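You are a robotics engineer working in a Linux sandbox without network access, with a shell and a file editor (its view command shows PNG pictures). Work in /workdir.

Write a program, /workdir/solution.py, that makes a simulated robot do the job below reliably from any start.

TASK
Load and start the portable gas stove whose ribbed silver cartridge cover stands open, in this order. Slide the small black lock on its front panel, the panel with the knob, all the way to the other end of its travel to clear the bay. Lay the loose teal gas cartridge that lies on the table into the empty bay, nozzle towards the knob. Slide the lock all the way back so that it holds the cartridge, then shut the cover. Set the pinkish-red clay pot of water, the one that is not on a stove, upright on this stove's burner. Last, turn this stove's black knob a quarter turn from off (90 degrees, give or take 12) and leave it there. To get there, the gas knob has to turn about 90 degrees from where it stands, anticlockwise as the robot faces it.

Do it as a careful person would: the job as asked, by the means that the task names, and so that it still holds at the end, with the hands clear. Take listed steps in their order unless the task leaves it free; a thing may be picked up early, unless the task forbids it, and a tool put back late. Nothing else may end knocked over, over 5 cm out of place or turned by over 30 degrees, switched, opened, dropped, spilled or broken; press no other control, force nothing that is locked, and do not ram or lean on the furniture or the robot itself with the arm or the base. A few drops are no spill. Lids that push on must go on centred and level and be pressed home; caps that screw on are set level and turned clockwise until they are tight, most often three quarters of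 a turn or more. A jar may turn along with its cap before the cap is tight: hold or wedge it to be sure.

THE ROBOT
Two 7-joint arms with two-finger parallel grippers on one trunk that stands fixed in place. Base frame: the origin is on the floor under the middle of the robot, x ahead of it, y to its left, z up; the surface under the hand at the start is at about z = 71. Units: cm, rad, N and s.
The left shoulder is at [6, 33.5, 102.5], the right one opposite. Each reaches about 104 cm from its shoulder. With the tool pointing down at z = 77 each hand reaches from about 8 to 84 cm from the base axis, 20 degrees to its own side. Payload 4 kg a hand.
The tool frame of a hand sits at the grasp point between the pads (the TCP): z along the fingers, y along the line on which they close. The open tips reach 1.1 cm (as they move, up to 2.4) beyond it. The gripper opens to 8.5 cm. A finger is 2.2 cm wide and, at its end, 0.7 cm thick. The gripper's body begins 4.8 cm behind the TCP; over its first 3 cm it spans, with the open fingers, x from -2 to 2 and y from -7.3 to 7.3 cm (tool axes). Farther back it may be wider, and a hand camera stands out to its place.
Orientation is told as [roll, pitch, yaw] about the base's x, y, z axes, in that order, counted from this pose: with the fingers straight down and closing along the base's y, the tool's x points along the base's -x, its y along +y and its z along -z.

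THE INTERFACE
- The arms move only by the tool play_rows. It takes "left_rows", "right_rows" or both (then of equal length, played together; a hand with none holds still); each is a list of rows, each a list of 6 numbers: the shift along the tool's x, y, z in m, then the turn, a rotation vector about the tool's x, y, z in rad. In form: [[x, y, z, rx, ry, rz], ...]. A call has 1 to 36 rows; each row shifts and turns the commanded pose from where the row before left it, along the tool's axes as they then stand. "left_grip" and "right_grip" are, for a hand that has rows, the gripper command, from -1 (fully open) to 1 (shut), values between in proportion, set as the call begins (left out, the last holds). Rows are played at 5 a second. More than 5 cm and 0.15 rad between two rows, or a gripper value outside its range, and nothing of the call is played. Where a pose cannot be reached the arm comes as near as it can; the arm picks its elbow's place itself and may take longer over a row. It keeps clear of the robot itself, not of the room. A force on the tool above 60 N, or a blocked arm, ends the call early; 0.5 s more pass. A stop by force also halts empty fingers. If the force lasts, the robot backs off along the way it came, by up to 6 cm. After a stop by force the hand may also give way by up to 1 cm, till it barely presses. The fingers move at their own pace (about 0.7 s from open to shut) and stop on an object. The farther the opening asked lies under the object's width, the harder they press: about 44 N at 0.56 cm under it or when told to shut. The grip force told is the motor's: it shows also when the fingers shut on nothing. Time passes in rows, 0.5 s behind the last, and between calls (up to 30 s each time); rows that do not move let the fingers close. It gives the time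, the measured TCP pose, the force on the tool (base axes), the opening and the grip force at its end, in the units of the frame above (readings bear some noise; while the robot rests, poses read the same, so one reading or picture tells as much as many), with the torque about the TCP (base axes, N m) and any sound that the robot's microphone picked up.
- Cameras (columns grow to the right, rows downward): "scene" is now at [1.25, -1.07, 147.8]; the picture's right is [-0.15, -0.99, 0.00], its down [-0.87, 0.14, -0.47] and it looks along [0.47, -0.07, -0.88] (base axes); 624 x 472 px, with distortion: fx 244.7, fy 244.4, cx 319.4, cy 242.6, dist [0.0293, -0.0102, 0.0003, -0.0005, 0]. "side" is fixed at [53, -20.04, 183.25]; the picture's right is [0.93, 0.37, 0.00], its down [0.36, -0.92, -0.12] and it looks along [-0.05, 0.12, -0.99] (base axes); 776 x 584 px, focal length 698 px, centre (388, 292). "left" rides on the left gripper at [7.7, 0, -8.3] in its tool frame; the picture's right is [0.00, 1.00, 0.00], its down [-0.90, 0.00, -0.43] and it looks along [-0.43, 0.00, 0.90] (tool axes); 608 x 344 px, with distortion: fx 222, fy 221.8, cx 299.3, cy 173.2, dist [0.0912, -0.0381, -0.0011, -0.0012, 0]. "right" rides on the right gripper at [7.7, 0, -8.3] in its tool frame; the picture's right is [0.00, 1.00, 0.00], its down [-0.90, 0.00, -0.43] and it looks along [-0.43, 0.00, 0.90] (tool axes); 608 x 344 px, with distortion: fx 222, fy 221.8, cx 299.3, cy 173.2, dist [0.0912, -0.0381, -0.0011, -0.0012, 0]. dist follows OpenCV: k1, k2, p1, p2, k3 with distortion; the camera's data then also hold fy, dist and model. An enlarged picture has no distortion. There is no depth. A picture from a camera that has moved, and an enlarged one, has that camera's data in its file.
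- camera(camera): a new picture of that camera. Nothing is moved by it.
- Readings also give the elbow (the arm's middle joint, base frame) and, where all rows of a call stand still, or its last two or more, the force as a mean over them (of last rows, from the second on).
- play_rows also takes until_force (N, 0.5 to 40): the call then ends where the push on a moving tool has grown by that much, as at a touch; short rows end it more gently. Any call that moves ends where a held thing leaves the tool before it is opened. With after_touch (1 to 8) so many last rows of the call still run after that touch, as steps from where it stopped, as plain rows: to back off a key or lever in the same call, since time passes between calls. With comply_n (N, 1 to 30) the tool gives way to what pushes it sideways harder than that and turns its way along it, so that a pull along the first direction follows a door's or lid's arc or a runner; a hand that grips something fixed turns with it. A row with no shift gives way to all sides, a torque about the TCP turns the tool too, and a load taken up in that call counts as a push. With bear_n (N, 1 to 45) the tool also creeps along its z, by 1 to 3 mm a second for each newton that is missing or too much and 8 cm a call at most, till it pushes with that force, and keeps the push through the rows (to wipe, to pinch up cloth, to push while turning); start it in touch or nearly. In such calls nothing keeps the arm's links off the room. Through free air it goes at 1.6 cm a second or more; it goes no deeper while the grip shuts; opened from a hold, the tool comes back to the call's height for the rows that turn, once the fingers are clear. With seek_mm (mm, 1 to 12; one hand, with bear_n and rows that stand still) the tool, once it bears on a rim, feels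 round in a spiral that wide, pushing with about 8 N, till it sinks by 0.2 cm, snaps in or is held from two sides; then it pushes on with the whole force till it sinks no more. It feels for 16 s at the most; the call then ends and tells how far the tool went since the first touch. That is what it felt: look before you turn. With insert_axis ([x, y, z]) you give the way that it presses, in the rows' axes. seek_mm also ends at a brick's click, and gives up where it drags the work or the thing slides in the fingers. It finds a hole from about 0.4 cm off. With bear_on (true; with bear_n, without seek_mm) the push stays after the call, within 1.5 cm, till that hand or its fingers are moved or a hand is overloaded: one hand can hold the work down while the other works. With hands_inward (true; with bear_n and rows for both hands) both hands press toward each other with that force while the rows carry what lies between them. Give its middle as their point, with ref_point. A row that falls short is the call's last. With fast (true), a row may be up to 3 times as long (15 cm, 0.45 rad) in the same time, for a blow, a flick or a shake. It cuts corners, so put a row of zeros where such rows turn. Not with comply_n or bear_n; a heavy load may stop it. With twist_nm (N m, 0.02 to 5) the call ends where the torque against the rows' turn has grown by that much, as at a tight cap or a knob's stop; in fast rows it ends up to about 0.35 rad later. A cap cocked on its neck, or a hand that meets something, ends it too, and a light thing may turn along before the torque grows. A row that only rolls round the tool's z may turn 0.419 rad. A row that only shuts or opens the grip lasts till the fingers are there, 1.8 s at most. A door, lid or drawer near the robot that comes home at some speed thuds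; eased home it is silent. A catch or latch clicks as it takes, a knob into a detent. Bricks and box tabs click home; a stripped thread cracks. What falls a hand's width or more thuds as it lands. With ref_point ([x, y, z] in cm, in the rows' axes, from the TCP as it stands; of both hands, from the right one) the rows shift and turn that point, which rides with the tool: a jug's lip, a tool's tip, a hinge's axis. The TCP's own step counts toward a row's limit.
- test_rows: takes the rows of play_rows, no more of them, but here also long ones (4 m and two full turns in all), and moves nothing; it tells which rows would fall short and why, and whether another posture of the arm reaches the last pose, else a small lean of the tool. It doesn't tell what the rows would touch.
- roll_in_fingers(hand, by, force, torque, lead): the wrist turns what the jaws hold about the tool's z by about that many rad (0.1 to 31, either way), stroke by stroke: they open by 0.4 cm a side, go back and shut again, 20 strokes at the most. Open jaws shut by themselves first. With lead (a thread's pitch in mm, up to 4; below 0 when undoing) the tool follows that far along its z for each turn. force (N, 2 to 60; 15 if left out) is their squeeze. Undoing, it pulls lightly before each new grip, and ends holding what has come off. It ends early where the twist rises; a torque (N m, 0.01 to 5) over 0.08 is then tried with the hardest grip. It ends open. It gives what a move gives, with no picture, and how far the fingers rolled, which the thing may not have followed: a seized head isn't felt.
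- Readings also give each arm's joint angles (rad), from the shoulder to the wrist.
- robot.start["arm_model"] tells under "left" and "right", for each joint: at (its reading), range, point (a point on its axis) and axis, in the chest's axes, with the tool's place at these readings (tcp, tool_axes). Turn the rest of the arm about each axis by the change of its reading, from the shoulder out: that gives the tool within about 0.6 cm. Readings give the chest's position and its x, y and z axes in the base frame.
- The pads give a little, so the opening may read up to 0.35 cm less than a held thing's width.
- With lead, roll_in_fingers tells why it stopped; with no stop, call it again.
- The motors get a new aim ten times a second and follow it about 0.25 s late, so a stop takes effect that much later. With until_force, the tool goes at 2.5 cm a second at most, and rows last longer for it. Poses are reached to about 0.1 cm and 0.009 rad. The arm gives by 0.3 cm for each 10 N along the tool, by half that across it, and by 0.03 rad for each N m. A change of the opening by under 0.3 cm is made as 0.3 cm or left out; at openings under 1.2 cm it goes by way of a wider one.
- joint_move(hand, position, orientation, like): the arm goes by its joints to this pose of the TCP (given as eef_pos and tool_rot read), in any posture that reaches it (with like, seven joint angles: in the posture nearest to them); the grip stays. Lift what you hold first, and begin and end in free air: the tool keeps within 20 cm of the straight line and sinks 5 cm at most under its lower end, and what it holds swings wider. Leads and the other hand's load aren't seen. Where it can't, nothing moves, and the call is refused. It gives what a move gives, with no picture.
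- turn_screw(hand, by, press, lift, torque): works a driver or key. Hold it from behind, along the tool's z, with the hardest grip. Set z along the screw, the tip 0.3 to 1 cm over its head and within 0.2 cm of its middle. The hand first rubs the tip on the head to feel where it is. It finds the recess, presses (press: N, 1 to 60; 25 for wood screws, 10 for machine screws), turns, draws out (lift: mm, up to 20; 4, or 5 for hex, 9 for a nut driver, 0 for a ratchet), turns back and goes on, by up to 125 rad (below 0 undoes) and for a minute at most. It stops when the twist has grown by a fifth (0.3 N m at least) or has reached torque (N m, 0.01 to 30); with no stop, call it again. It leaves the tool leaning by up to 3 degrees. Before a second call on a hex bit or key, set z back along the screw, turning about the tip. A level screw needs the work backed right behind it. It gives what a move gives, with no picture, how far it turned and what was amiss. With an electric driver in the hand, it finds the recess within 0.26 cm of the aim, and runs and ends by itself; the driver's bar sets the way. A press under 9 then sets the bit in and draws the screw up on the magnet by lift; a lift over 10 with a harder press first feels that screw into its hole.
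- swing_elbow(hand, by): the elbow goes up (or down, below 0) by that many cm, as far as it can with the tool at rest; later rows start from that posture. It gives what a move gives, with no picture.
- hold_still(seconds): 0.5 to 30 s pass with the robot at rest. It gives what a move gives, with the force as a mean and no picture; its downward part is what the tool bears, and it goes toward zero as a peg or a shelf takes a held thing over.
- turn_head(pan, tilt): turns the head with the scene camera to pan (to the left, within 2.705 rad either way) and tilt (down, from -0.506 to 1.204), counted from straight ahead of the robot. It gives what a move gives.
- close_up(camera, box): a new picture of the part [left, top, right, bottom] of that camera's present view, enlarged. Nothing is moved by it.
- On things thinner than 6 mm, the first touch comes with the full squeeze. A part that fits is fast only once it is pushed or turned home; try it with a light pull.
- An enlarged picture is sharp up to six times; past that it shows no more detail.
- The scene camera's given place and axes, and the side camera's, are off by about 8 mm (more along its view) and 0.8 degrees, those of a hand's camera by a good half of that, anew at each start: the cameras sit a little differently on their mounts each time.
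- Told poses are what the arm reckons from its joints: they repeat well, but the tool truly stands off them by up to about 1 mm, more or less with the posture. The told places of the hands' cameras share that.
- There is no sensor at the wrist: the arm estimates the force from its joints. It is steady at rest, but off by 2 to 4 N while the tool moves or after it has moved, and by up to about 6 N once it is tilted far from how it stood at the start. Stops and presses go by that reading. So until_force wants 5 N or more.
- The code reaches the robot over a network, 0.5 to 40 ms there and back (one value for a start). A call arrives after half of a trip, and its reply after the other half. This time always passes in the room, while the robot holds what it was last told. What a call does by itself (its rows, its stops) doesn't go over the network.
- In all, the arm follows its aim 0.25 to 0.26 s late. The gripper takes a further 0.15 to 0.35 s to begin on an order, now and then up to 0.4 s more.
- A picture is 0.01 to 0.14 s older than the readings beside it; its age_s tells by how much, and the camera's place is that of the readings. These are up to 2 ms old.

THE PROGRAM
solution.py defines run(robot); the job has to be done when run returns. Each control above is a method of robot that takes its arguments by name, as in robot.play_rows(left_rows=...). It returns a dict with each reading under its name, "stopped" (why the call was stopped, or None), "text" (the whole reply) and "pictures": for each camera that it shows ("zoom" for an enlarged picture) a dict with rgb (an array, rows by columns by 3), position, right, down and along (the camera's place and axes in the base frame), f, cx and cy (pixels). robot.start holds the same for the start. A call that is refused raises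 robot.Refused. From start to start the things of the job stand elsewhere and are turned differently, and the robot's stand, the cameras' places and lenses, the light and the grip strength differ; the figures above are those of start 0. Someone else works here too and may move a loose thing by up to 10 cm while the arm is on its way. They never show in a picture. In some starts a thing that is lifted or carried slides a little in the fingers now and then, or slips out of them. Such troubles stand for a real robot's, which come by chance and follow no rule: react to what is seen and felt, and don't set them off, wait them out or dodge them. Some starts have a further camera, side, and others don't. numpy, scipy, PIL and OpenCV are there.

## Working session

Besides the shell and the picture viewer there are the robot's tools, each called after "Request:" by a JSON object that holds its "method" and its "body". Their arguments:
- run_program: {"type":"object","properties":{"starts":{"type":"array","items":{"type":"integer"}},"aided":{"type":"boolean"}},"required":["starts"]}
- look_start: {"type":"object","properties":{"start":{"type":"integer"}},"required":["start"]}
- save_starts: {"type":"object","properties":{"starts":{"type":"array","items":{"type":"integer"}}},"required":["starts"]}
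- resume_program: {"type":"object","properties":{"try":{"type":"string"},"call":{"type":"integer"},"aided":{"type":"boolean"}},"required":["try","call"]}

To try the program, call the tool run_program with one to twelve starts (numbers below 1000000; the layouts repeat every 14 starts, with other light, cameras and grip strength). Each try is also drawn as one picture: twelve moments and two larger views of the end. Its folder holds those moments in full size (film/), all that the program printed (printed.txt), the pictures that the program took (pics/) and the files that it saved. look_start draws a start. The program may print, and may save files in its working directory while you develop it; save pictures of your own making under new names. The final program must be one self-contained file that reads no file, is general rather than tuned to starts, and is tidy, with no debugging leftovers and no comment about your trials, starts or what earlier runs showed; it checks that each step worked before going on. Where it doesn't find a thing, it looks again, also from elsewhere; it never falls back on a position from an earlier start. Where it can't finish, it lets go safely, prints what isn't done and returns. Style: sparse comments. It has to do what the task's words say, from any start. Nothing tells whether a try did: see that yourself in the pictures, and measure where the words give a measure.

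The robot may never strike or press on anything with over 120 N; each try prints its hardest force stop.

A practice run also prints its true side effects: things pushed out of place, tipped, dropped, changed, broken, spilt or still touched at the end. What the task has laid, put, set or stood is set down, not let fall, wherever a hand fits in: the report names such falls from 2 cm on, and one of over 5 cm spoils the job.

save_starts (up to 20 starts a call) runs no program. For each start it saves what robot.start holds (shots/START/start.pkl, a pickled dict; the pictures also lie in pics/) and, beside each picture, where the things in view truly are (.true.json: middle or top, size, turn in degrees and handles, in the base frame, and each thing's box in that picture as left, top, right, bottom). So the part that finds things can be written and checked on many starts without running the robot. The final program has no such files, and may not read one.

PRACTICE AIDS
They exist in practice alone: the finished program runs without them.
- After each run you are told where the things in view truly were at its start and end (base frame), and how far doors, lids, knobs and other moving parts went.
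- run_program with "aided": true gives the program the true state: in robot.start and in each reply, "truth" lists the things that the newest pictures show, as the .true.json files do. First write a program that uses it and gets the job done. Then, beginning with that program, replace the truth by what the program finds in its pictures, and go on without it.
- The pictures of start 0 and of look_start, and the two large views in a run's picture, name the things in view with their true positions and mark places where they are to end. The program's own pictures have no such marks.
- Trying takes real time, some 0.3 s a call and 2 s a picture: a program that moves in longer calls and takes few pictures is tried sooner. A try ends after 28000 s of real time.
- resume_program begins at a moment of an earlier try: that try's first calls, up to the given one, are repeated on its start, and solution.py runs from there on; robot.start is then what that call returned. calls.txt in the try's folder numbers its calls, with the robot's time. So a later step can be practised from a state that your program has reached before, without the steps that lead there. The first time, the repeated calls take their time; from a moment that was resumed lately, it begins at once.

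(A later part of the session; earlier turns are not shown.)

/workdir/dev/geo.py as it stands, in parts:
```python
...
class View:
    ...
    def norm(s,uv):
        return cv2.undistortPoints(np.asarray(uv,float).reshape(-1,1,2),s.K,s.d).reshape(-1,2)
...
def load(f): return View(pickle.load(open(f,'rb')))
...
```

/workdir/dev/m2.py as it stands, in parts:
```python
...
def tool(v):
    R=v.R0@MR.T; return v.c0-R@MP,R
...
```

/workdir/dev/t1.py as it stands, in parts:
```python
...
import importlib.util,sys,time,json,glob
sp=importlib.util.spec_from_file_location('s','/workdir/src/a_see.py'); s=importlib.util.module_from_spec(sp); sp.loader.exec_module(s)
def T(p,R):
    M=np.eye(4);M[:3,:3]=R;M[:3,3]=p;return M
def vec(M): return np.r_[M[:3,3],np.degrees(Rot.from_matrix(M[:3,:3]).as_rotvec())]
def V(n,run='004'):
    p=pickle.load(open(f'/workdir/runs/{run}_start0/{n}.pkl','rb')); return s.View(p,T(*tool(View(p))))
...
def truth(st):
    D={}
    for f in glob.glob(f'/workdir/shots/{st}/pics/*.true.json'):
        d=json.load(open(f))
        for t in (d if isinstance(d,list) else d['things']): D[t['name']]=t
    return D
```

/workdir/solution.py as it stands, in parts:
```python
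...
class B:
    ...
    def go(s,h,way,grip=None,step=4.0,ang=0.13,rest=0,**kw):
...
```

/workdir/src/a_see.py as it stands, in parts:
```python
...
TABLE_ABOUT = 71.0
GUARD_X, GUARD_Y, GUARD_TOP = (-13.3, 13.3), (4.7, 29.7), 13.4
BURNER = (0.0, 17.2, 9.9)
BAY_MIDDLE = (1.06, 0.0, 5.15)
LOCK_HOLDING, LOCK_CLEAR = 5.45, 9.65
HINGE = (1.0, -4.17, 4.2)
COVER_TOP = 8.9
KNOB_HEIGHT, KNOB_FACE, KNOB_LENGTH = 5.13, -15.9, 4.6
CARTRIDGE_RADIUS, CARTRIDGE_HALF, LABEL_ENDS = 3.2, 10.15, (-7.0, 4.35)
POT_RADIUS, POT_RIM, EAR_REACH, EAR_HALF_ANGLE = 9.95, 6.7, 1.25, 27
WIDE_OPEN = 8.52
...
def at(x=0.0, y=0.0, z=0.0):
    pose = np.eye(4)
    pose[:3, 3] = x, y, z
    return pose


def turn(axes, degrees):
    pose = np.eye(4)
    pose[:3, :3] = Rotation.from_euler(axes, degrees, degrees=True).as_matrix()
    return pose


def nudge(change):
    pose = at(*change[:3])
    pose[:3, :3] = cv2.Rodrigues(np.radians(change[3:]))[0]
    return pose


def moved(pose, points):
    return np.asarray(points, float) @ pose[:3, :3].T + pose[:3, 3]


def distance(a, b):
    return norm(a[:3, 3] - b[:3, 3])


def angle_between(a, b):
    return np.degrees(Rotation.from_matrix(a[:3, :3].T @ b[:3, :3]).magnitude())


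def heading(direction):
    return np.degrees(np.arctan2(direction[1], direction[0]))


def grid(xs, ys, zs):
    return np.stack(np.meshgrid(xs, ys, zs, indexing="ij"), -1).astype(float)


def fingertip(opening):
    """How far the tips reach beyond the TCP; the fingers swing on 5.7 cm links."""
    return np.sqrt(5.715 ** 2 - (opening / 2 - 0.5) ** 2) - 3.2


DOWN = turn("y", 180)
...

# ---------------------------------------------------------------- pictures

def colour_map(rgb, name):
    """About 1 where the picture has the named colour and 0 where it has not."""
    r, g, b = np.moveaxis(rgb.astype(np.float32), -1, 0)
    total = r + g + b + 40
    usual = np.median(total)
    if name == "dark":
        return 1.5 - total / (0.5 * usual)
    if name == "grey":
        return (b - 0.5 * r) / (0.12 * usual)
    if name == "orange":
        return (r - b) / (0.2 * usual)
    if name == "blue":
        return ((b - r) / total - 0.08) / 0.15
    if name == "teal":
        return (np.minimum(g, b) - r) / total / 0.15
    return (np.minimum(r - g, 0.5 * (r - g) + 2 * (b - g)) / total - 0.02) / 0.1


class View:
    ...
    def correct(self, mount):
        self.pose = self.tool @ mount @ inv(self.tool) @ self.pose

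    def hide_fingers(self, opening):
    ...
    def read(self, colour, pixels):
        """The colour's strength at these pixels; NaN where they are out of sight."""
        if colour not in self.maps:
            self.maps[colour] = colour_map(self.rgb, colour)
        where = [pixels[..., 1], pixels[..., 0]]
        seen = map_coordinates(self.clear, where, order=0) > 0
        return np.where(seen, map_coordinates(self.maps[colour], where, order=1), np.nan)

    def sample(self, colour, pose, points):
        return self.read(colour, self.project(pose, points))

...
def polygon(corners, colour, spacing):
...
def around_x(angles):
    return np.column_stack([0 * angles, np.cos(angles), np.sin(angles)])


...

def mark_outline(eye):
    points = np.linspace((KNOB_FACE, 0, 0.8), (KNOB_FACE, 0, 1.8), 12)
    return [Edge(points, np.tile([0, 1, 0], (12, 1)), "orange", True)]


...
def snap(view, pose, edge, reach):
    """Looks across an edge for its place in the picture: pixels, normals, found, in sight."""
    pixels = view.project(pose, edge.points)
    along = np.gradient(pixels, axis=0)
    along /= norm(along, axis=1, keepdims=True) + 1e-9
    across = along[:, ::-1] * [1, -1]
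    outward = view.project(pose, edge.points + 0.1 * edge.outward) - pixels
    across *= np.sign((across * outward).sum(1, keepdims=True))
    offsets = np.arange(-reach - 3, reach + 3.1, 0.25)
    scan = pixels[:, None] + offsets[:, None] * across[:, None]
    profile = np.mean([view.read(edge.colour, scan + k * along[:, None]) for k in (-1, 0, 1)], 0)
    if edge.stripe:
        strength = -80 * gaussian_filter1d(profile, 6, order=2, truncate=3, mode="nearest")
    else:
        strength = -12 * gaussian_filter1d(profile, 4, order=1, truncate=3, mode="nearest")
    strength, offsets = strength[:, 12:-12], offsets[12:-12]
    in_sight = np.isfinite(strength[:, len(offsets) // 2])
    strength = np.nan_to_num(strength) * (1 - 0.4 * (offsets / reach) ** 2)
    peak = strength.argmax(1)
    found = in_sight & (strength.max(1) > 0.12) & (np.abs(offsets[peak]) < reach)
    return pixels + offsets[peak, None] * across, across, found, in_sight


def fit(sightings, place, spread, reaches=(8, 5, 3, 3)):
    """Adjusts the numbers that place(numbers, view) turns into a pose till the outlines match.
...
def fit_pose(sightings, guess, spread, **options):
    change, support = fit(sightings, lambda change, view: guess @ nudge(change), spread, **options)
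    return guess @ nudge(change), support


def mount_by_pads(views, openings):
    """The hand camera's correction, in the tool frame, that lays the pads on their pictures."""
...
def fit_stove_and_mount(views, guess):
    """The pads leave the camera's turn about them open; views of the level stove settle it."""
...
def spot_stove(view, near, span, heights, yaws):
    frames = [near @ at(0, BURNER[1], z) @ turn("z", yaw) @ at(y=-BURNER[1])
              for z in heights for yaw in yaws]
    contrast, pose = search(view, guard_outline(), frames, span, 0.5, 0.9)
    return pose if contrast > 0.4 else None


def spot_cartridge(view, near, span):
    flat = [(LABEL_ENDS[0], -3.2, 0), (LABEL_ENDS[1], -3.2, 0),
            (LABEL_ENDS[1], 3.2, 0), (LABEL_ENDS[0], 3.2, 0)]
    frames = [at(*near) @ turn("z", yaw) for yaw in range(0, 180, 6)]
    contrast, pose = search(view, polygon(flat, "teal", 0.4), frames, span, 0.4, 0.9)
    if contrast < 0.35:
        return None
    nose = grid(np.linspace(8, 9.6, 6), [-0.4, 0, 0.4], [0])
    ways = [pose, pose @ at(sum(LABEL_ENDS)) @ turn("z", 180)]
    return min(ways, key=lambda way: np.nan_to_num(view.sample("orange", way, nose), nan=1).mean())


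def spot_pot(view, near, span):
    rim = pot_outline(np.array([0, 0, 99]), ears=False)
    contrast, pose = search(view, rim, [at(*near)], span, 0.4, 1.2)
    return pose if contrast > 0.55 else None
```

```bash
cd /workdir; python - <<'E'
p='src/a_see.py'; t=open(p).read()
t=t.replace('GUARD_X, GUARD_Y, GUARD_TOP = (-13.3, 13.3), (4.7, 29.7), 13.4','GUARD_X, GUARD_Y, GUARD_TOP = (-13.03, 13.0), (4.73, 29.63), 13.37')
t=t.replace('''        return (np.minimum(g, b) - r) / total / 0.15
''','''        teal = (np.minimum(g, b) - r) / total / 0.15
        return cv2.morphologyEx(teal, cv2.MORPH_CLOSE, np.ones((5, 5)))
''')
t=t.replace('-80 * gaussian_filter1d(profile, 6, order=2','-130 * gaussian_filter1d(profile, 8, order=2')
t=t.replace('''    offsets = np.arange(-reach - 3, reach + 3.1, 0.25)''','''    margin = 24 if edge.stripe else 12
    offsets = np.arange(-4 * reach - margin, 4 * reach + margin + 1) / 4''').replace('strength[:, 12:-12], offsets[12:-12]','strength[:, margin:-margin], offsets[margin:-margin]')
t=t.replace('np.linspace(8, 9.6, 6)','np.linspace(8.3, 9.4, 6)')
t=t.replace('''def mark_outline(eye):''','''def cover_outline(eye):
    """The red patches on the shut cover."""
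    patches = [((-6.7, -4.1), (-1.4, 3.5)), ((3.5, 6.5), (-1.4, -0.2)), ((7.1, 10.6), (1.4, 3.5))]
    return [edge for (x0, x1), (y0, y1) in patches for edge in polygon(
        [(x, y, COVER_TOP) for x, y in ((x0, y0), (x1, y0), (x1, y1), (x0, y1))], "orange", 0.3)]


def mark_outline(eye):''')
t+='''

def cover_frame(stove, angle):
    return stove @ at(*HINGE) @ turn("x", angle) @ inv(at(*HINGE))


def knob_frame(stove, angle):
    return stove @ at(z=KNOB_HEIGHT) @ turn("x", -angle)


def lock_place(view, stove):
    """Where along the panel the lock's black tab stands out against the table, or None."""
    places = np.arange(LOCK_HOLDING - 0.6, LOCK_CLEAR + 0.6, 0.05)
    across = np.arange(-1.2, 1.21, 0.1)
    weights = np.where(np.abs(across) < 0.75, 1 / 15, -1 / 10)
    strip = grid([-14.7, -14.45, -14.2], across, [6.0])
    contrast = np.nan_to_num([view.sample("dark", stove @ at(y=y), strip).mean(0) @ weights
                              for y in places])
    return places[contrast.argmax()] if contrast.max() > 0.15 else None


def cover_angle(view, stove):
    """How far a nearly shut cover stands open, or None."""
    (angle,), support = fit([(view, cover_outline)], lambda x, view: cover_frame(stove, x[0]), [5])
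    return angle if support > 0.5 else None


def knob_angle(view, stove):
    """The turn of the knob's orange mark from off, or None."""
    def contrast(angle):
        strip = grid([KNOB_FACE], [-0.4, 0, 0.4], np.linspace(0.8, 1.8, 8))[0]
        left, middle, right = view.sample("orange", knob_frame(stove, angle), strip)
        return np.nan_to_num(middle - np.maximum(left, right)).mean()

    guess = max(range(-8, 110, 2), key=contrast)
    change, support = fit([(view, mark_outline)],
                          lambda x, view: knob_frame(stove, guess + x[0]) @ at(y=x[1]),
                          [10, 0.2], reaches=(4, 3))
    return guess + change[0] if contrast(guess) > 0.15 and support > 0.45 else None


def flame_seen(view, stove):
    radial = np.roll(around_x(np.radians(np.arange(0, 360, 2))), -1, 1)
    ring = [radial * radius + (0, BURNER[1], z) for radius in (3.5, 4, 4.5, 5) for z in (7.5, 8.2, 8.9)]
    return np.sum(view.sample("flame", stove, ring) > 0.5)
'''
t=t.replace('''    if name == "teal":''','''    if name == "flame":
        return (b - r) / (0.25 * usual)
    if name == "teal":''')
open(p,'w').write(t)
E
cat > src/b_act.py <<'E'


# ---------------------------------------------------------------- the arm

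class Unfinished(Exception):
    pass


def back(pose, length):
    return pose @ at(z=-length)


def raised(pose, height):
    return at(z=max(0.0, height - pose[2, 3])) @ pose


def by_tips(pose, opening):
    """The TCP's pose that puts the fingertips at this one."""
    return back(pose, fingertip(opening))


def stretch(pose):
    """How far the wrist is from the right shoulder."""
    return norm(back(pose, 31)[:3, 3] - SHOULDER)


def row(start, end):
    step = inv(start) @ end
    return [*(step[:3, 3] / 100).tolist(), *Rotation.from_matrix(step[:3, :3]).as_rotvec().tolist()]


def eased(start, end, speed):
    """Poses from start to end, one a row, setting off and arriving gently."""
    change = np.array(row(start, end))
    change = np.r_[100 * change[:3], np.degrees(change[3:])]
    rows = max(norm(change[:3]) * 5 / speed, norm(change[3:]) / min(7.5, 1.5 + 0.4 * speed))
    count = int(np.clip(np.ceil(rows * np.pi / 2), 1, 34))
    return [start @ nudge(change * (1 - np.cos(np.pi * k / count)) / 2) for k in range(1, count + 1)]


class Arm:
    def __init__(self, robot, side):
        self.robot, self.side, self.reading = robot, side, robot.start

    @property
    def pose(self):
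        angles = np.degrees(self.reading[f"{self.side}_tool_rot"])
        return at(*self.reading[f"{self.side}_eef_pos"]) @ turn("xyz", angles) @ DOWN

    @property
    def opening(self):
        return self.reading[f"{self.side}_gripper_width"]

    def play(self, rows, opening=None, **options):
        if opening is not None:
            options[f"{self.side}_grip"] = float(np.clip(1 - 2 * opening / WIDE_OPEN, -1, 1))
        self.reading = self.robot.play_rows(**{f"{self.side}_rows": rows}, **options)

    def grip(self, opening):
        self.play([[0.0] * 6], opening)

    def move(self, *poses, speed=22.0, **options):
        """Goes through the poses at up to speed cm/s; tells whether it got to the last."""
        path = [self.pose]
        for pose in poses:
            path += eased(path[-1], pose, speed)
        rows = [row(a, b) for a, b in zip(path, path[1:])] + [[0.0] * 6]
        for first in range(0, len(rows), 36):
            self.play(rows[first:first + 36], **options)
            if self.reading["stopped"]:
                return False
        return distance(self.pose, poses[-1]) < 2 and angle_between(self.pose, poses[-1]) < 5

    def reach(self, *poses, **options):
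        if not self.move(*poses, **options):
            raise Unfinished(self.reading["stopped"] or "a pose is out of the arm's reach")

    def can_reach(self, *poses):
        rows = [row(a, b) for a, b in zip((self.pose, *poses), poses)]
        return "fall short" not in self.robot.test_rows(**{f"{self.side}_rows": rows})["text"]

    def swing(self, pose, **options):
        """Goes to a pose in free air, by the joints where the straight way fails."""
        if not self.can_reach(pose):
            angles = Rotation.from_matrix(pose[:3, :3] @ DOWN[:3, :3]).as_euler("xyz")
            self.reading = self.robot.joint_move(hand=self.side, position=pose[:3, 3].tolist(),
                                                 orientation=angles.tolist())
        self.reach(pose, **options)


# ---------------------------------------------------------------- the job

SHOULDER = np.array([6.0, -33.5, 102.5])
LONGEST_STRETCH = 70.5
CLEAR_HEIGHT = 23.0
LEFT_ASIDE = at(35, 45, 112) @ DOWN
RIGHT_ASIDE = at(38, -45, 108) @ DOWN
OVERVIEW = at(-10, 3, 25) @ turn("x", 6) @ DOWN
FRONT_VIEW = at(-20.5, 5, 14) @ turn("y", -22) @ DOWN
CARTRIDGE_GRIP = at(-7.8, 0, 1.3) @ turn("x", 180)


def aimed(target, away, slant, yaw=0.0):
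    """The tool's pose that shows the target from away cm off and slant degrees off the vertical."""
    camera = at(7.7, 0, -8.3) @ turn("y", -25.5)
    return at(*target) @ turn("z", yaw) @ turn("y", -slant) @ DOWN @ at(z=-away) @ inv(camera)


def pot_grips(pot):
    """Grips on the pot's wall that are clear of the ears and within reach, the easiest first."""
    grips = []
    for bearing in range(-200, -69, 10):
        off_ear = abs((bearing - heading(pot[:, 0]) + 90) % 180 - 90)
        wall = at(*pot[:3, 3]) @ turn("z", bearing) @ at(8.9, 0, 5.4) @ turn("z", 90)
        for lean in (14, 20, 26):
            for pitch in (-30, -15, 0, 15, 30, 40):
                grip = wall @ turn("x", lean) @ turn("y", -pitch) @ DOWN
                cost = (abs(pitch) / 12 + lean / 5 + abs(bearing + 125) / 30
                        + max(0, 60 - off_ear) / 10 + max(0, stretch(grip) - 66) / 3)
                if off_ear > EAR_HALF_ANGLE + 14 and stretch(grip) < LONGEST_STRETCH:
                    grips.append((cost, bearing, grip))
    return [entry[1:] for entry in sorted(grips, key=lambda entry: entry[0])]


class Job:
    def __init__(self, robot):
        self.robot = robot
        self.arm = Arm(robot, "right")
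        self.mount = np.eye(4)
        self.table = TABLE_ABOUT
        self.stove = self.rim = self.overview = None
        self.taken_from = None

    # ---- looking

    def look(self):
        self.arm.reading = self.robot.camera(camera="right")
        view = View(self.arm.reading["pictures"]["right"], self.arm.pose)
        view.correct(self.mount)
        view.hide_fingers(self.arm.opening)
        return view

    def travel(self, pose, **options):
        """Takes the empty hand to a pose, over the top of the stove."""
        height = self.table + CLEAR_HEIGHT
        if self.arm.pose[2, 3] < height - 2:
            self.arm.move(raised(self.arm.pose, height))
        self.arm.swing(raised(pose, height), **options)
        if pose[2, 3] < height:
            self.arm.reach(pose)

    def look_from(self, pose):
        self.travel(pose, opening=WIDE_OPEN)
        return self.look()

    def survey(self):
        """Views of the table: by the head, then with the hand out of its way, then by the hand."""
        def scene():
            return View(self.robot.camera(camera="scene")["pictures"]["scene"])

        yield scene()
        self.travel(RIGHT_ASIDE)
        for pan in (-0.5, 0.5, 0.0):
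            self.robot.turn_head(pan=pan, tilt=0.95)
            yield scene()
        for y in (-30, 0, 20):
            yield self.look_from(aimed((62, y, self.table), 48, 35))

    def calibrate(self):
        for y in (0, 12, 24):
            self.arm.swing(at(y=y) @ RIGHT_ASIDE, opening=WIDE_OPEN)
            views, openings = [], []
            for opening in (WIDE_OPEN, 2.2):
                self.arm.grip(opening)
                self.arm.reading = self.robot.camera(camera="right")
                views.append(View(self.arm.reading["pictures"]["right"], self.arm.pose))
                openings.append(self.arm.opening)
            self.mount, support = mount_by_pads(views, openings)
            if support > 0.7:
                return
        raise Unfinished("the hand camera does not show the fingers")

    def find_stove(self):
        for view in self.survey():
            guess = spot_stove(view, at(60, -15, self.table), 50, (-8, -4, 0, 4, 8), range(-45, 46, 3))
            if guess is not None and self.measure_stove(guess):
                return
        raise Unfinished("the stove was not found")

    def measure_stove(self, guess):
        above = self.look_from(guess @ OVERVIEW)
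        guess = spot_stove(above, guess, 12, range(-5, 6), range(-12, 13, 2))
        if guess is None:
            return False
        guess, _ = fit_pose([(above, stove_outline)], guess, [1, 1, 1, 0, 0, 2])
        front = self.look_from(guess @ FRONT_VIEW)
        stove, twist, support = fit_stove_and_mount([above, front], guess)
        if support < 0.6:
            return False
        above.correct(twist)
        self.stove, self.table, self.mount, self.overview = stove, stove[2, 3], twist @ self.mount, above
        self.rim, _ = fit_pose([(above, stove_outline)], stove, [1, 1, 0, 0, 0, 2])
        return True

    def inspect(self):
        """Looks at the stove from above, and measures it anew if it has moved."""
        self.overview = self.look_from(self.stove @ OVERVIEW)
        rim, support = fit_pose([(self.overview, stove_outline)], self.rim, [1, 1, 0, 0, 0, 2])
        if support < 0.4 or distance(rim, self.rim) > 0.3 or angle_between(rim, self.rim) > 1:
            if not self.measure_stove(self.stove):
                self.find_stove()

    def prepare(self):
        Arm(self.robot, "left").move(LEFT_ASIDE)
        self.robot.turn_head(pan=0.0, tilt=0.95)
        self.calibrate()
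        self.find_stove()

    # ---- the lock

    def slide_lock(self, goal):
        opening, way = 2.7, np.sign(goal - (LOCK_HOLDING + LOCK_CLEAR) / 2)

        def astride(y):
            return by_tips(self.stove @ at(-14.4, y, 5.2) @ turn("y", -38) @ DOWN, opening)

        for attempt in range(4):
            place = lock_place(self.overview, self.stove)
            if place is not None:
                self.travel(back(astride(place), 4.5), opening=opening)
                if self.arm.move(astride(place), speed=5, until_force=8):
                    self.arm.move(astride(goal + way * (0.95 + 0.15 * attempt)), speed=5, until_force=14)
                    self.arm.move(self.arm.pose @ at(y=-0.6 * way), speed=5)
                self.arm.move(back(self.arm.pose, 4.5), speed=12)
            self.inspect()
            place = lock_place(self.overview, self.stove)
            if place is not None and way * (goal - place) < 0.3:
                return
        raise Unfinished("the lock did not reach the end of its travel")

    # ---- the cartridge

    def see_cartridge(self, view, guess):
        """The cartridge's pose where this view shows it lying near the guess, or None."""
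        pose, support = fit_pose([(view, label_outline)], guess, [1, 1, 0.1, 0, 0, 4],
                                 reaches=(12, 6, 3, 3))
        return pose if support > 0.5 else None

    def find_cartridge(self):
        height = self.table + CARTRIDGE_RADIUS
        for view in self.survey():
            guess = spot_cartridge(view, (60, -15, height), 50)
            if guess is None:
                continue
            view = self.look_from(aimed(guess[:3, 3] + (3, 0, 0), 30, 10))
            guess = spot_cartridge(view, guess[:3, 3], 18)
            pose = None if guess is None else self.see_cartridge(view, guess)
            if pose is not None:
                return pose
        raise Unfinished("the cartridge was not found")

    def still_there(self, cartridge):
        pose = self.see_cartridge(self.look(), cartridge)
        return pose if pose is not None and distance(pose, cartridge) < 0.7 else None

    def cartridge_in_hand(self):
        """The held cartridge's pose in the tool frame, or None."""
        if not 5.8 < self.arm.opening < 6.8:
            return None
        view = self.look()
        pose, support = fit_pose([(view, label_outline)], view.tool @ inv(CARTRIDGE_GRIP),
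                                 [1, 0.1, 0.7, 0, 6, 1], reaches=(30, 15, 6, 4))
        return inv(view.tool) @ pose if support > 0.4 else None

    def take_cartridge(self):
        cartridge = self.find_cartridge()
        self.travel(back(cartridge @ CARTRIDGE_GRIP, 10), opening=WIDE_OPEN)
        cartridge = self.still_there(cartridge)
        if cartridge is None:
            return False
        grip = cartridge @ CARTRIDGE_GRIP
        if not self.arm.move(grip, speed=8, until_force=10) or self.still_there(cartridge) is None:
            self.arm.move(back(self.arm.pose, 10))
            return False
        self.arm.grip(0)
        self.taken_from = grip, WIDE_OPEN
        self.arm.reach(back(grip, 3), speed=8)
        return True

    def put_back(self):
        """Sets what the hand holds down where it was taken, and lets go."""
        (grip, opening), self.taken_from = self.taken_from, None
        if self.arm.opening > 0.2:
            if distance(self.arm.pose, grip) > 5:
                height = self.table + CLEAR_HEIGHT
                self.arm.move(raised(self.arm.pose, height), speed=12)
                self.arm.move(raised(grip, height), speed=12)
                self.arm.move(at(z=4) @ grip, speed=12)
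            self.arm.move(at(z=-0.3) @ grip, speed=4, until_force=9)
        self.arm.grip(opening)
        self.arm.move(back(self.arm.pose, 8), speed=12)

    def lay_cartridge(self):
        """Nose first, with the hand leaning away from the wind guard and above the bay's walls."""
        laid = (self.stove @ at(-9.3, -0.3, 4.2) @ turn("y", -12) @ turn("x", 20)
                @ turn("z", 180) @ at(-CARTRIDGE_HALF))
        upward = self.stove[:3, :3] @ (0, -0.2, 1)
        held = inv(CARTRIDGE_GRIP)
        self.arm.reach(raised(self.arm.pose, self.table + CLEAR_HEIGHT), speed=15)
        for height in (15, 8):
            self.arm.reach(at(*height * upward) @ laid @ inv(held), speed=15)
            held = self.cartridge_in_hand()
            if held is None:
                return False
        goal = laid @ inv(held)
        self.arm.reach(at(*6 * upward) @ goal, speed=8)
        self.arm.move(goal, speed=4, until_force=7)
        if distance(self.arm.pose, goal) > 1.2:
            self.arm.move(at(*10 * upward) @ goal, speed=8)
            return False
        self.arm.grip(6.9)
        self.taken_from = None
        self.arm.move(at(*3 * upward) @ self.arm.pose, speed=4, until_force=10)
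        self.arm.reach(at(*12 * upward) @ goal, speed=12)
        return True

    def cartridge_seated(self):
        seat = self.stove @ at(*BAY_MIDDLE) @ turn("z", 180)
        pose, support = fit_pose([(self.overview, label_outline)], seat, [1, 0.5, 0.5, 0, 2, 2])
        return support > 0.4 and distance(pose, seat) < 1.0 and angle_between(pose, seat) < 5

    def load_cartridge(self):
        for _ in range(6):
            if not self.take_cartridge():
                continue
            if self.cartridge_in_hand() is None or not self.lay_cartridge():
                self.put_back()
            self.inspect()
            if self.cartridge_seated():
                return
        raise Unfinished("the cartridge does not lie in the bay")

    # ---- the cover

    def shut_cover(self):
        def pushing(angle, gap):
            point = moved(cover_frame(self.stove, angle), (HINGE[0], 0.83, COVER_TOP + gap))
            lean = turn("x", 25 + 0.15 * angle)
            return by_tips(self.stove @ at(*moved(inv(self.stove), point)) @ lean @ DOWN, 0)

        for attempt in range(3):
            self.travel(pushing(100, 2.5), opening=0)
            self.arm.move(*[pushing(angle, 0.5) for angle in range(100, 9, -10)], speed=7, until_force=12)
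            self.arm.move(pushing(-4 - 2 * attempt, 0.5), speed=3, until_force=6)
            self.inspect()
            angle = cover_angle(self.overview, self.stove)
            if angle is not None and angle < 3:
                return
        raise Unfinished("the cover is not shut")

    # ---- the pot

    def see_pot(self, view, near, span):
        guess = spot_pot(view, near, span)
        if guess is None:
            return None
        fits = [fit_pose([(view, pot_outline)], guess @ turn("z", yaw), [1.5, 1.5, 0.05, 0, 0, 15],
                         reaches=(12, 6, 3)) for yaw in range(0, 180, 20)]
        pose, support = max(fits, key=lambda entry: entry[1])
        return pose if support > 0.55 else None

    def view_pot(self, foot):
        rim = foot + (0, 0, POT_RIM)
        yaw = min(heading(rim - SHOULDER), 10)
        poses = [aimed(rim, 33, slant, yaw) @ turn("y", -6) for slant in range(20, 61, 5)]
        view = self.look_from(next((pose for pose in poses if stretch(pose) < 68), poses[-1]))
        return self.see_pot(view, foot, 16)

    def find_pot(self):
        for view in self.survey():
            guess = spot_pot(view, (60, -10, self.table), 48)
            pose = None if guess is None else self.view_pot(guess[:3, 3])
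            if pose is not None:
                return pose
        raise Unfinished("the pot was not found")

    def pot_still_there(self, pot):
        pose, support = fit_pose([(self.look(), pot_outline)], pot, [1, 1, 0.05, 0, 0, 2],
                                 reaches=(16, 8, 4))
        return support > 0.4 and distance(pose, pot) < 1.2

    def carry_pot(self, pot):
        height = max(self.table + GUARD_TOP + 3, pot[2, 3] + 1)
        for bearing, grip in pot_grips(pot)[:8]:
            held = inv(at(*pot[:3, 3]) @ turn("z", bearing)) @ grip
            goal = at(*moved(self.stove, BURNER)) @ turn("z", np.clip(bearing, -150, -110)) @ held
            lifted = at(-3, 0, height - pot[2, 3]) @ grip
            over = at(z=height - self.table - BURNER[2]) @ goal
            if self.arm.can_reach(back(grip, 8), grip, lifted, over, goal, back(goal, 8)):
                break
        else:
            raise Unfinished("the pot is out of reach")
        self.arm.reach(back(grip, 8), opening=4)
        if not self.pot_still_there(pot):
            return
        if not self.arm.move(grip, speed=6, until_force=8) or not self.pot_still_there(pot):
            self.arm.move(back(self.arm.pose, 8), speed=12)
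            return
        self.arm.grip(0)
        self.taken_from = grip, 4
        for pose, speed in ((at(z=2) @ grip, 3), (lifted, 10), (over, 14), (at(z=2) @ goal, 6)):
            self.arm.reach(pose, speed=speed)
            if not 0.25 < self.arm.opening < 1.5:
                return self.put_back()
        self.arm.move(at(z=-0.3) @ goal, speed=2, until_force=11)
        self.arm.grip(4)
        self.taken_from = None
        self.arm.reach(back(self.arm.pose, 8), speed=10)

    def set_pot(self):
        burner = moved(self.stove, BURNER)
        for _ in range(6):
            self.carry_pot(self.find_pot())
            self.inspect()
            pot = self.view_pot(burner)
            if pot is not None and norm(pot[:3, 3] - burner) < 1.5:
                return
        raise Unfinished("the pot does not stand on the burner")

    # ---- the knob

    def read_knob(self):
        view = self.look_from(self.stove @ at(y=-3) @ FRONT_VIEW)
        stove, support = fit_pose([(view, stove_outline)], self.stove, [0.1, 0.3, 0.1, 0, 0, 0.3])
        if support > 0.6:
            self.stove = stove
        return knob_angle(view, self.stove)

    def holding_knob(self, angle):
        fin = knob_frame(self.stove, angle - 90) @ at(-15.4) @ turn("y", -15) @ DOWN
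        return by_tips(fin @ at(z=1.3), KNOB_LENGTH)

    def push_knob(self, start):
        """The hand cannot follow the whole turn; a fingertip first tips the fin nearly level."""
        def pushing(angle, gap=0.6):
            point = moved(inv(self.stove) @ knob_frame(self.stove, angle), (-15.6, -gap, 1.7))
            return by_tips(self.stove @ at(*point) @ turn("yx", [-15, 5]) @ DOWN @ at(y=-0.65), 0)

        self.travel(back(pushing(start, 1.5), 5), opening=0)
        if self.arm.move(pushing(start, 1.5), speed=6, until_force=8):
            self.arm.move(*[pushing(angle) for angle in np.linspace(start, 81, 9)], speed=4)
        self.arm.move(at(z=2) @ self.arm.pose, back(self.holding_knob(77), 4), speed=10)

    def twist_knob(self, angle):
        """Holds the fin by its ends, turns it through the igniter and back to a quarter turn."""
        if self.arm.move(self.holding_knob(angle), speed=6, until_force=10):
            self.arm.grip(0)
            if abs(self.arm.opening - KNOB_LENGTH) < 0.5:
                self.arm.move(self.holding_knob(96), self.holding_knob(90), speed=5)
            self.arm.grip(5.8)
        self.arm.move(back(self.arm.pose, 6), speed=8)

    def light(self):
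        angle = self.read_knob()
        for _ in range(4):
            if angle is not None:
                if angle < 62:
                    self.push_knob(max(angle, 0))
                else:
                    self.travel(back(self.holding_knob(angle), 4))
                self.arm.grip(5.8)
                angle = knob_angle(self.look(), self.stove)
                if angle is not None and angle >= 62:
                    self.twist_knob(angle)
            angle = self.read_knob()
            if angle is not None and abs(angle - 90) < 6 and self.burning():
                return
        raise Unfinished("the stove is not lit with its knob at a quarter turn")

    def burning(self):
        flame = moved(self.stove, (-3, BURNER[1], 8.5))
        for slant in (48, 42):
            view = self.look_from(aimed(flame, 33, slant, heading(self.stove[:, 0])))
            if flame_seen(view, self.stove) > 10:
                return True
        return False

    def stand_clear(self):
        if self.taken_from is not None:
            self.put_back()
        self.arm.move(raised(self.arm.pose, self.table + CLEAR_HEIGHT))
        self.arm.move(RIGHT_ASIDE, opening=WIDE_OPEN)


def run(robot):
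    job = Job(robot)
    steps = [("find the stove", job.prepare),
             ("slide the lock clear", lambda: job.slide_lock(LOCK_CLEAR)),
             ("lay the cartridge in the bay", job.load_cartridge),
             ("slide the lock back", lambda: job.slide_lock(LOCK_HOLDING)),
             ("shut the cover", job.shut_cover),
             ("set the pot on the burner", job.set_pot),
             ("turn the knob", job.light)]
    try:
        while steps:
            steps[0][1]()
            steps.pop(0)
        print("Done.")
    except (Unfinished, robot.Refused) as trouble:
        print(f"Stopped: {trouble}. Not done: {', '.join(name for name, _ in steps)}.")
    job.stand_clear()
E
cat > src/z_dev.py <<'E'


# ======== development harness
import pickle as _pk, sys as _sys, functools as _ft, os as _os
_LOG=[]; _T=[0]; _N=[0]; _TR={}
def _say(*a): _LOG.append('%5.1f #%d '%(_T[0],_N[0])+' '.join(str(x) for x in a))
def _f(x):
    if isinstance(x,np.ndarray) and x.shape==(4,4):
        return '[%.2f %.2f %.2f | %.1f %.1f %.1f]'%(*x[:3,3],*Rotation.from_matrix(x[:3,:3]).as_euler('xyz',degrees=True))
    if isinstance(x,np.ndarray): return str(np.round(x,2).tolist())
    if isinstance(x,(tuple,list)): return '('+' '.join(_f(y) for y in x)+')'
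    if isinstance(x,(float,np.floating)): return '%.2f'%x
    return str(x)
_D=[0]
def _wrap(f,name,quiet=False):
    @_ft.wraps(f)
    def g(*a,**k):
        if quiet: _D[0]+=1
        try: r=f(*a,**k)
        finally:
            if quiet: _D[0]-=1
        if _D[0]==0: _say(name,_f(r))
        return r
    return g
for _n in ('fit_pose','search'): globals()[_n]=_wrap(globals()[_n],_n)
for _n in ('mount_by_pads','fit_stove_and_mount','lock_place','cover_angle','knob_angle','flame_seen'): globals()[_n]=_wrap(globals()[_n],_n,True)
for _n in ('see_pot',): setattr(Job,_n,_wrap(getattr(Job,_n),_n,True))
for _n in [n for n in vars(Job) if not n.startswith('_') and n not in('look','travel','look_from','survey','see_pot','holding_knob','see_cartridge','still_there')]: setattr(Job,_n,_wrap(getattr(Job,_n),'== '+_n))
class _Rec:
    def __init__(s,r): s._r=r; s.start=s._strip(r.start); s.Refused=r.Refused; s.calls=[('start',{},r.start)]
    def _strip(s,d): return {k:v for k,v in d.items() if k!='truth'}
    def __getattr__(s,n):
        def g(**k):
            _N[0]+=1
            try: d=getattr(s._r,n)(**k)
            except s.Refused as e:
                s.calls.append((n,k,{'refused':str(e)})); _say('REFUSED',n,e); raise
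            s.calls.append((n,k,d)); _T[0]=d.get('clock',_T[0])
            if n=='play_rows' and 'right_rows' in k:
                x=[l for l in d['text'].split('\n') if 'heard' in l or 'out of reach' in l]
                _say('  rows',len(k['right_rows']),{a:b for a,b in k.items() if a!='right_rows'} or '',d['right_eef_pos'],'F',d['right_contact_force'],'w',d['right_gripper_width'],'q',np.round(d['right_joint angles'],1).tolist(),(d['stopped'] or '')[:90],*x)
            elif n=='test_rows':
                if 'short' in d['text']: _say('  TEST',d['text'][:250])
            elif n=='camera':
                t=d.get('truth') or []
                _say('  camera',k['camera'],*['%s=%s'%(o['name'].split()[-1],o['now'] if 'now' in o else (o.get('centre'),o.get('yaw'),o.get('tilt'))) for o in t if o['name'] in('cartridge lock','gas cartridge','cartridge cover','clay pot','gas knob','wind guard') and _TR.get(o['name'])!=(_TR.update({o['name']:(v:=(o.get('now'),o.get('centre'),o.get('yaw')))}) or v)])
            elif n!='play_rows': _say('  '+n,k)
            return s._strip(d)
        return g
_run=run
def run(robot):
    rec=_Rec(robot)
    try: _run(rec)
    finally:
        open('log.txt','w').write('\n'.join(_LOG)+'\n'); _pk.dump(rec.calls,open('calls.pkl','wb'))
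E
cat > build.sh <<'E'
cd /workdir
if [ "$1" = final ]; then cat src/a_see.py src/b_act.py > solution.py; else cat src/a_see.py src/b_act.py src/z_dev.py > solution.py; fi
python -c "import solution" && wc -l solution.py
E
sh build.sh; python - <<'E'
exec(open('dev/t1.py').read())
ST=T(O,S)
def Vc(n,r,op=8.52):
    v=V(n,r); v.pose=v.pose@s.nudge(E0d); v.hide_fingers(op); return v
for n,r in (('loaded','006'),('shut','006'),('v1','004')):
    v=Vc(n,r); print(n,s.lock_place(v,ST),s.cover_angle(v,ST))
for n,r,op in (('k0','010',5.8),('k3','010',8.52),('k2','009',8.52),('k2','008',8.52),('v5','004',8.52)):
    v=Vc(n,r,op); print(n,s.knob_angle(v,ST),s.flame_seen(v,ST))
v=Vc('loaded','006'); seat=ST@s.at(*s.BAY_MIDDLE)@s.turn('z',180); p,sup=s.fit_pose([(v,s.label_outline)],seat,[1,.5,.5,0,2,2]); print(vec(np.linalg.inv(seat)@p),sup)
GR=s.at(-7.8,0,1.3)@s.turn('x',180)
for n in('held0','held1','over','in'):
    v=Vc(n,'005',6.43); g=v.tool@np.linalg.inv(GR); p,sup=s.fit_pose([(v,s.label_outline)],g,[1,.1,.7,0,6,1],reaches=(30,15,6,4)); print(n,vec(np.linalg.inv(g)@p),sup)
for st in range(14):
    d=pickle.load(open(f'shots/{st}/start.pkl','rb')); v=s.View(d['pictures']['scene']); D=truth(st); t=time.time()
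    p=s.spot_stove(v,s.at(60,-15,71),50,(-8,-4,0,4,8),range(-45,46,3)); c=s.spot_cartridge(v,(60,-15,74.2),50); q=s.spot_pot(v,(60,-10,71),48)
    print(st,round(time.time()-t,1),None if p is None else vec(p@s.at(*s.BURNER))[[0,1,2,5]]-[*D['first stove burner']['top'],4.5],None if c is None else vec(c)[[0,1,5]]-[*D['gas cartridge']['centre'][:2],0],None if q is None else q[:2,3]-D['clay pot']['centre'][:2])
E
```

```text
974 solution.pyTraceback (most recent call last):
  File "<stdin>", line 6, in <module>
  File "/workdir/src/a_see.py", line 380, in lock_place
    contrast = np.nan_to_num([view.sample("dark", stove @ at(y=y), strip).mean(0) @ weights
                              ~~~~~~~~~~~~~~~~~~~~~~~~~~~~~~~~~~~~~~~~~~~~~~~~~~~~^~~~~~~~~
ValueError: matmul: Input operand 1 has a mismatch in its core dimension 0, with gufunc signature (n?,k),(k,m?)->(n?,m?) (size 25 is different from 1)
```

```bash
cd /workdir; sed -i 's/strip = grid(\[-14.7, -14.45, -14.2\], across, \[6.0\])/strip = grid([-14.7, -14.45, -14.2], across, [6.0])[:, :, 0]/' src/a_see.py; sh build.sh; cat > dev/t2.py <<'E'
exec(open('dev/t1.py').read())
ST=T(O,S)
def Vc(n,r,op=8.52):
    v=V(n,r); v.pose=v.pose@s.nudge(E0d); v.hide_fingers(op); return v
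for n,r in (('loaded','006'),('shut','006'),('v1','004')):
    v=Vc(n,r); print(n,s.lock_place(v,ST),s.cover_angle(v,ST))
for n,r,op in (('k0','010',5.8),('k3','010',8.52),('k2','009',8.52),('k2','008',8.52),('v5','004',8.52)):
    v=Vc(n,r,op); print(n,s.knob_angle(v,ST),s.flame_seen(v,ST))
v=Vc('loaded','006'); seat=ST@s.at(*s.BAY_MIDDLE)@s.turn('z',180); p,sup=s.fit_pose([(v,s.label_outline)],seat,[1,.5,.5,0,2,2]); print(vec(np.linalg.inv(seat)@p),sup)
GR=s.at(-7.8,0,1.3)@s.turn('x',180)
for n in('held0','held1','over','in'):
    v=Vc(n,'005',6.43); g=v.tool@np.linalg.inv(GR); p,sup=s.fit_pose([(v,s.label_outline)],g,[1,.1,.7,0,6,1],reaches=(30,15,6,4)); print(n,vec(np.linalg.inv(g)@p),sup)
for st in range(14):
    d=pickle.load(open(f'shots/{st}/start.pkl','rb')); v=s.View(d['pictures']['scene']); D=truth(st); t=time.time()
    p=s.spot_stove(v,s.at(60,-15,71),50,(-8,-4,0,4,8),range(-45,46,3)); c=s.spot_cartridge(v,(60,-15,74.2),50); q=s.spot_pot(v,(60,-10,71),48)
    print(st,round(time.time()-t,1),None if p is None else vec(p@s.at(*s.BURNER))[[0,1,2,5]]-[*D['first stove burner']['top'],4.5],None if c is None else vec(c)[[0,1,5]]-[*D['gas cartridge']['centre'][:2],0],None if q is None else q[:2,3]-D['clay pot']['centre'][:2])
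E
python dev/t2.py
```

```text
974 solution.py
loaded 9.649999999999984 None
shut 5.549999999999998 0.2703660628747376
v1 5.499999999999998 None
k0 78.2766024596309 0
k3 93.75037984610609 0
k2 104.26436427104474 0
k2 84.02957695831434 0
v5 0.0 0
[ 0.465  0.237  0.372 -0.    -1.435  0.641] 0.87
held0 [ 0.324 -0.036  0.445  0.    -0.185 -0.375] 1.0
held1 [ 0.262 -0.036  0.438 -0.    -0.656 -0.423] 1.0
over [ 0.415 -0.035  0.485  0.     0.122  0.084] 0.9183673469387755
in [ 0.581  0.145  0.605 -0.    -0.891  1.206] 0.8297872340425532
0 2.2 [ 3.184  2.104 -4.    -1.5  ] [  2.15   0.4  180.  ] [-2.   0.9]
1 2.2 [ 0.433  1.705  0.    -1.5  ] [  1.752   0.914 174.   ] [-2.5  1.3]
2 2.1 [ 0.695  1.712  0.    -1.5  ] [  1.95   0.8  180.  ] [0.3 0.6]
3 2.0 [ 1.458  1.258  0.    -1.5  ] [  2.75   0.2  180.  ] [-0.9  0.6]
4 1.9 [ 0.688  1.973  0.    -1.5  ] [  2.657   0.869 174.   ] [0.7 1.5]
5 1.9 [0.232 0.422 0.    1.5  ] [  2.55   0.6  180.  ] [0.6 1. ]
6 1.9 [ 1.976  1.046 -4.    -1.5  ] [  1.4    -0.782 174.   ] None
7 2.0 [ 1.213  1.5   -4.    -1.5  ] [  0.55   0.4  180.  ] None
8 2.1 [ 3.583  1.757 -4.     1.5  ] [  2.75  -0.2  180.  ] [-0.5  0.4]
9 2.1 [-0.788  0.342  0.     1.5  ] [  1.75   0.4  180.  ] [0.3 0.9]
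10 2.0 [ 2.835 -0.656 -4.    -1.5  ] [  1.95  -1.2  180.  ] [-2. -1.]
11 2.2 [ 2.711  1.579 -4.    -1.5  ] [  2.15   0.   180.  ] [-0.4  0.1]
12 2.1 [-0.732  0.397  0.    -1.5  ] [  1.75  -1.2  180.  ] None
13 2.2 [-0.712  0.159  0.    -1.5  ] [  0.65  -0.4  180.  ] [-1.6 -0.5]
```

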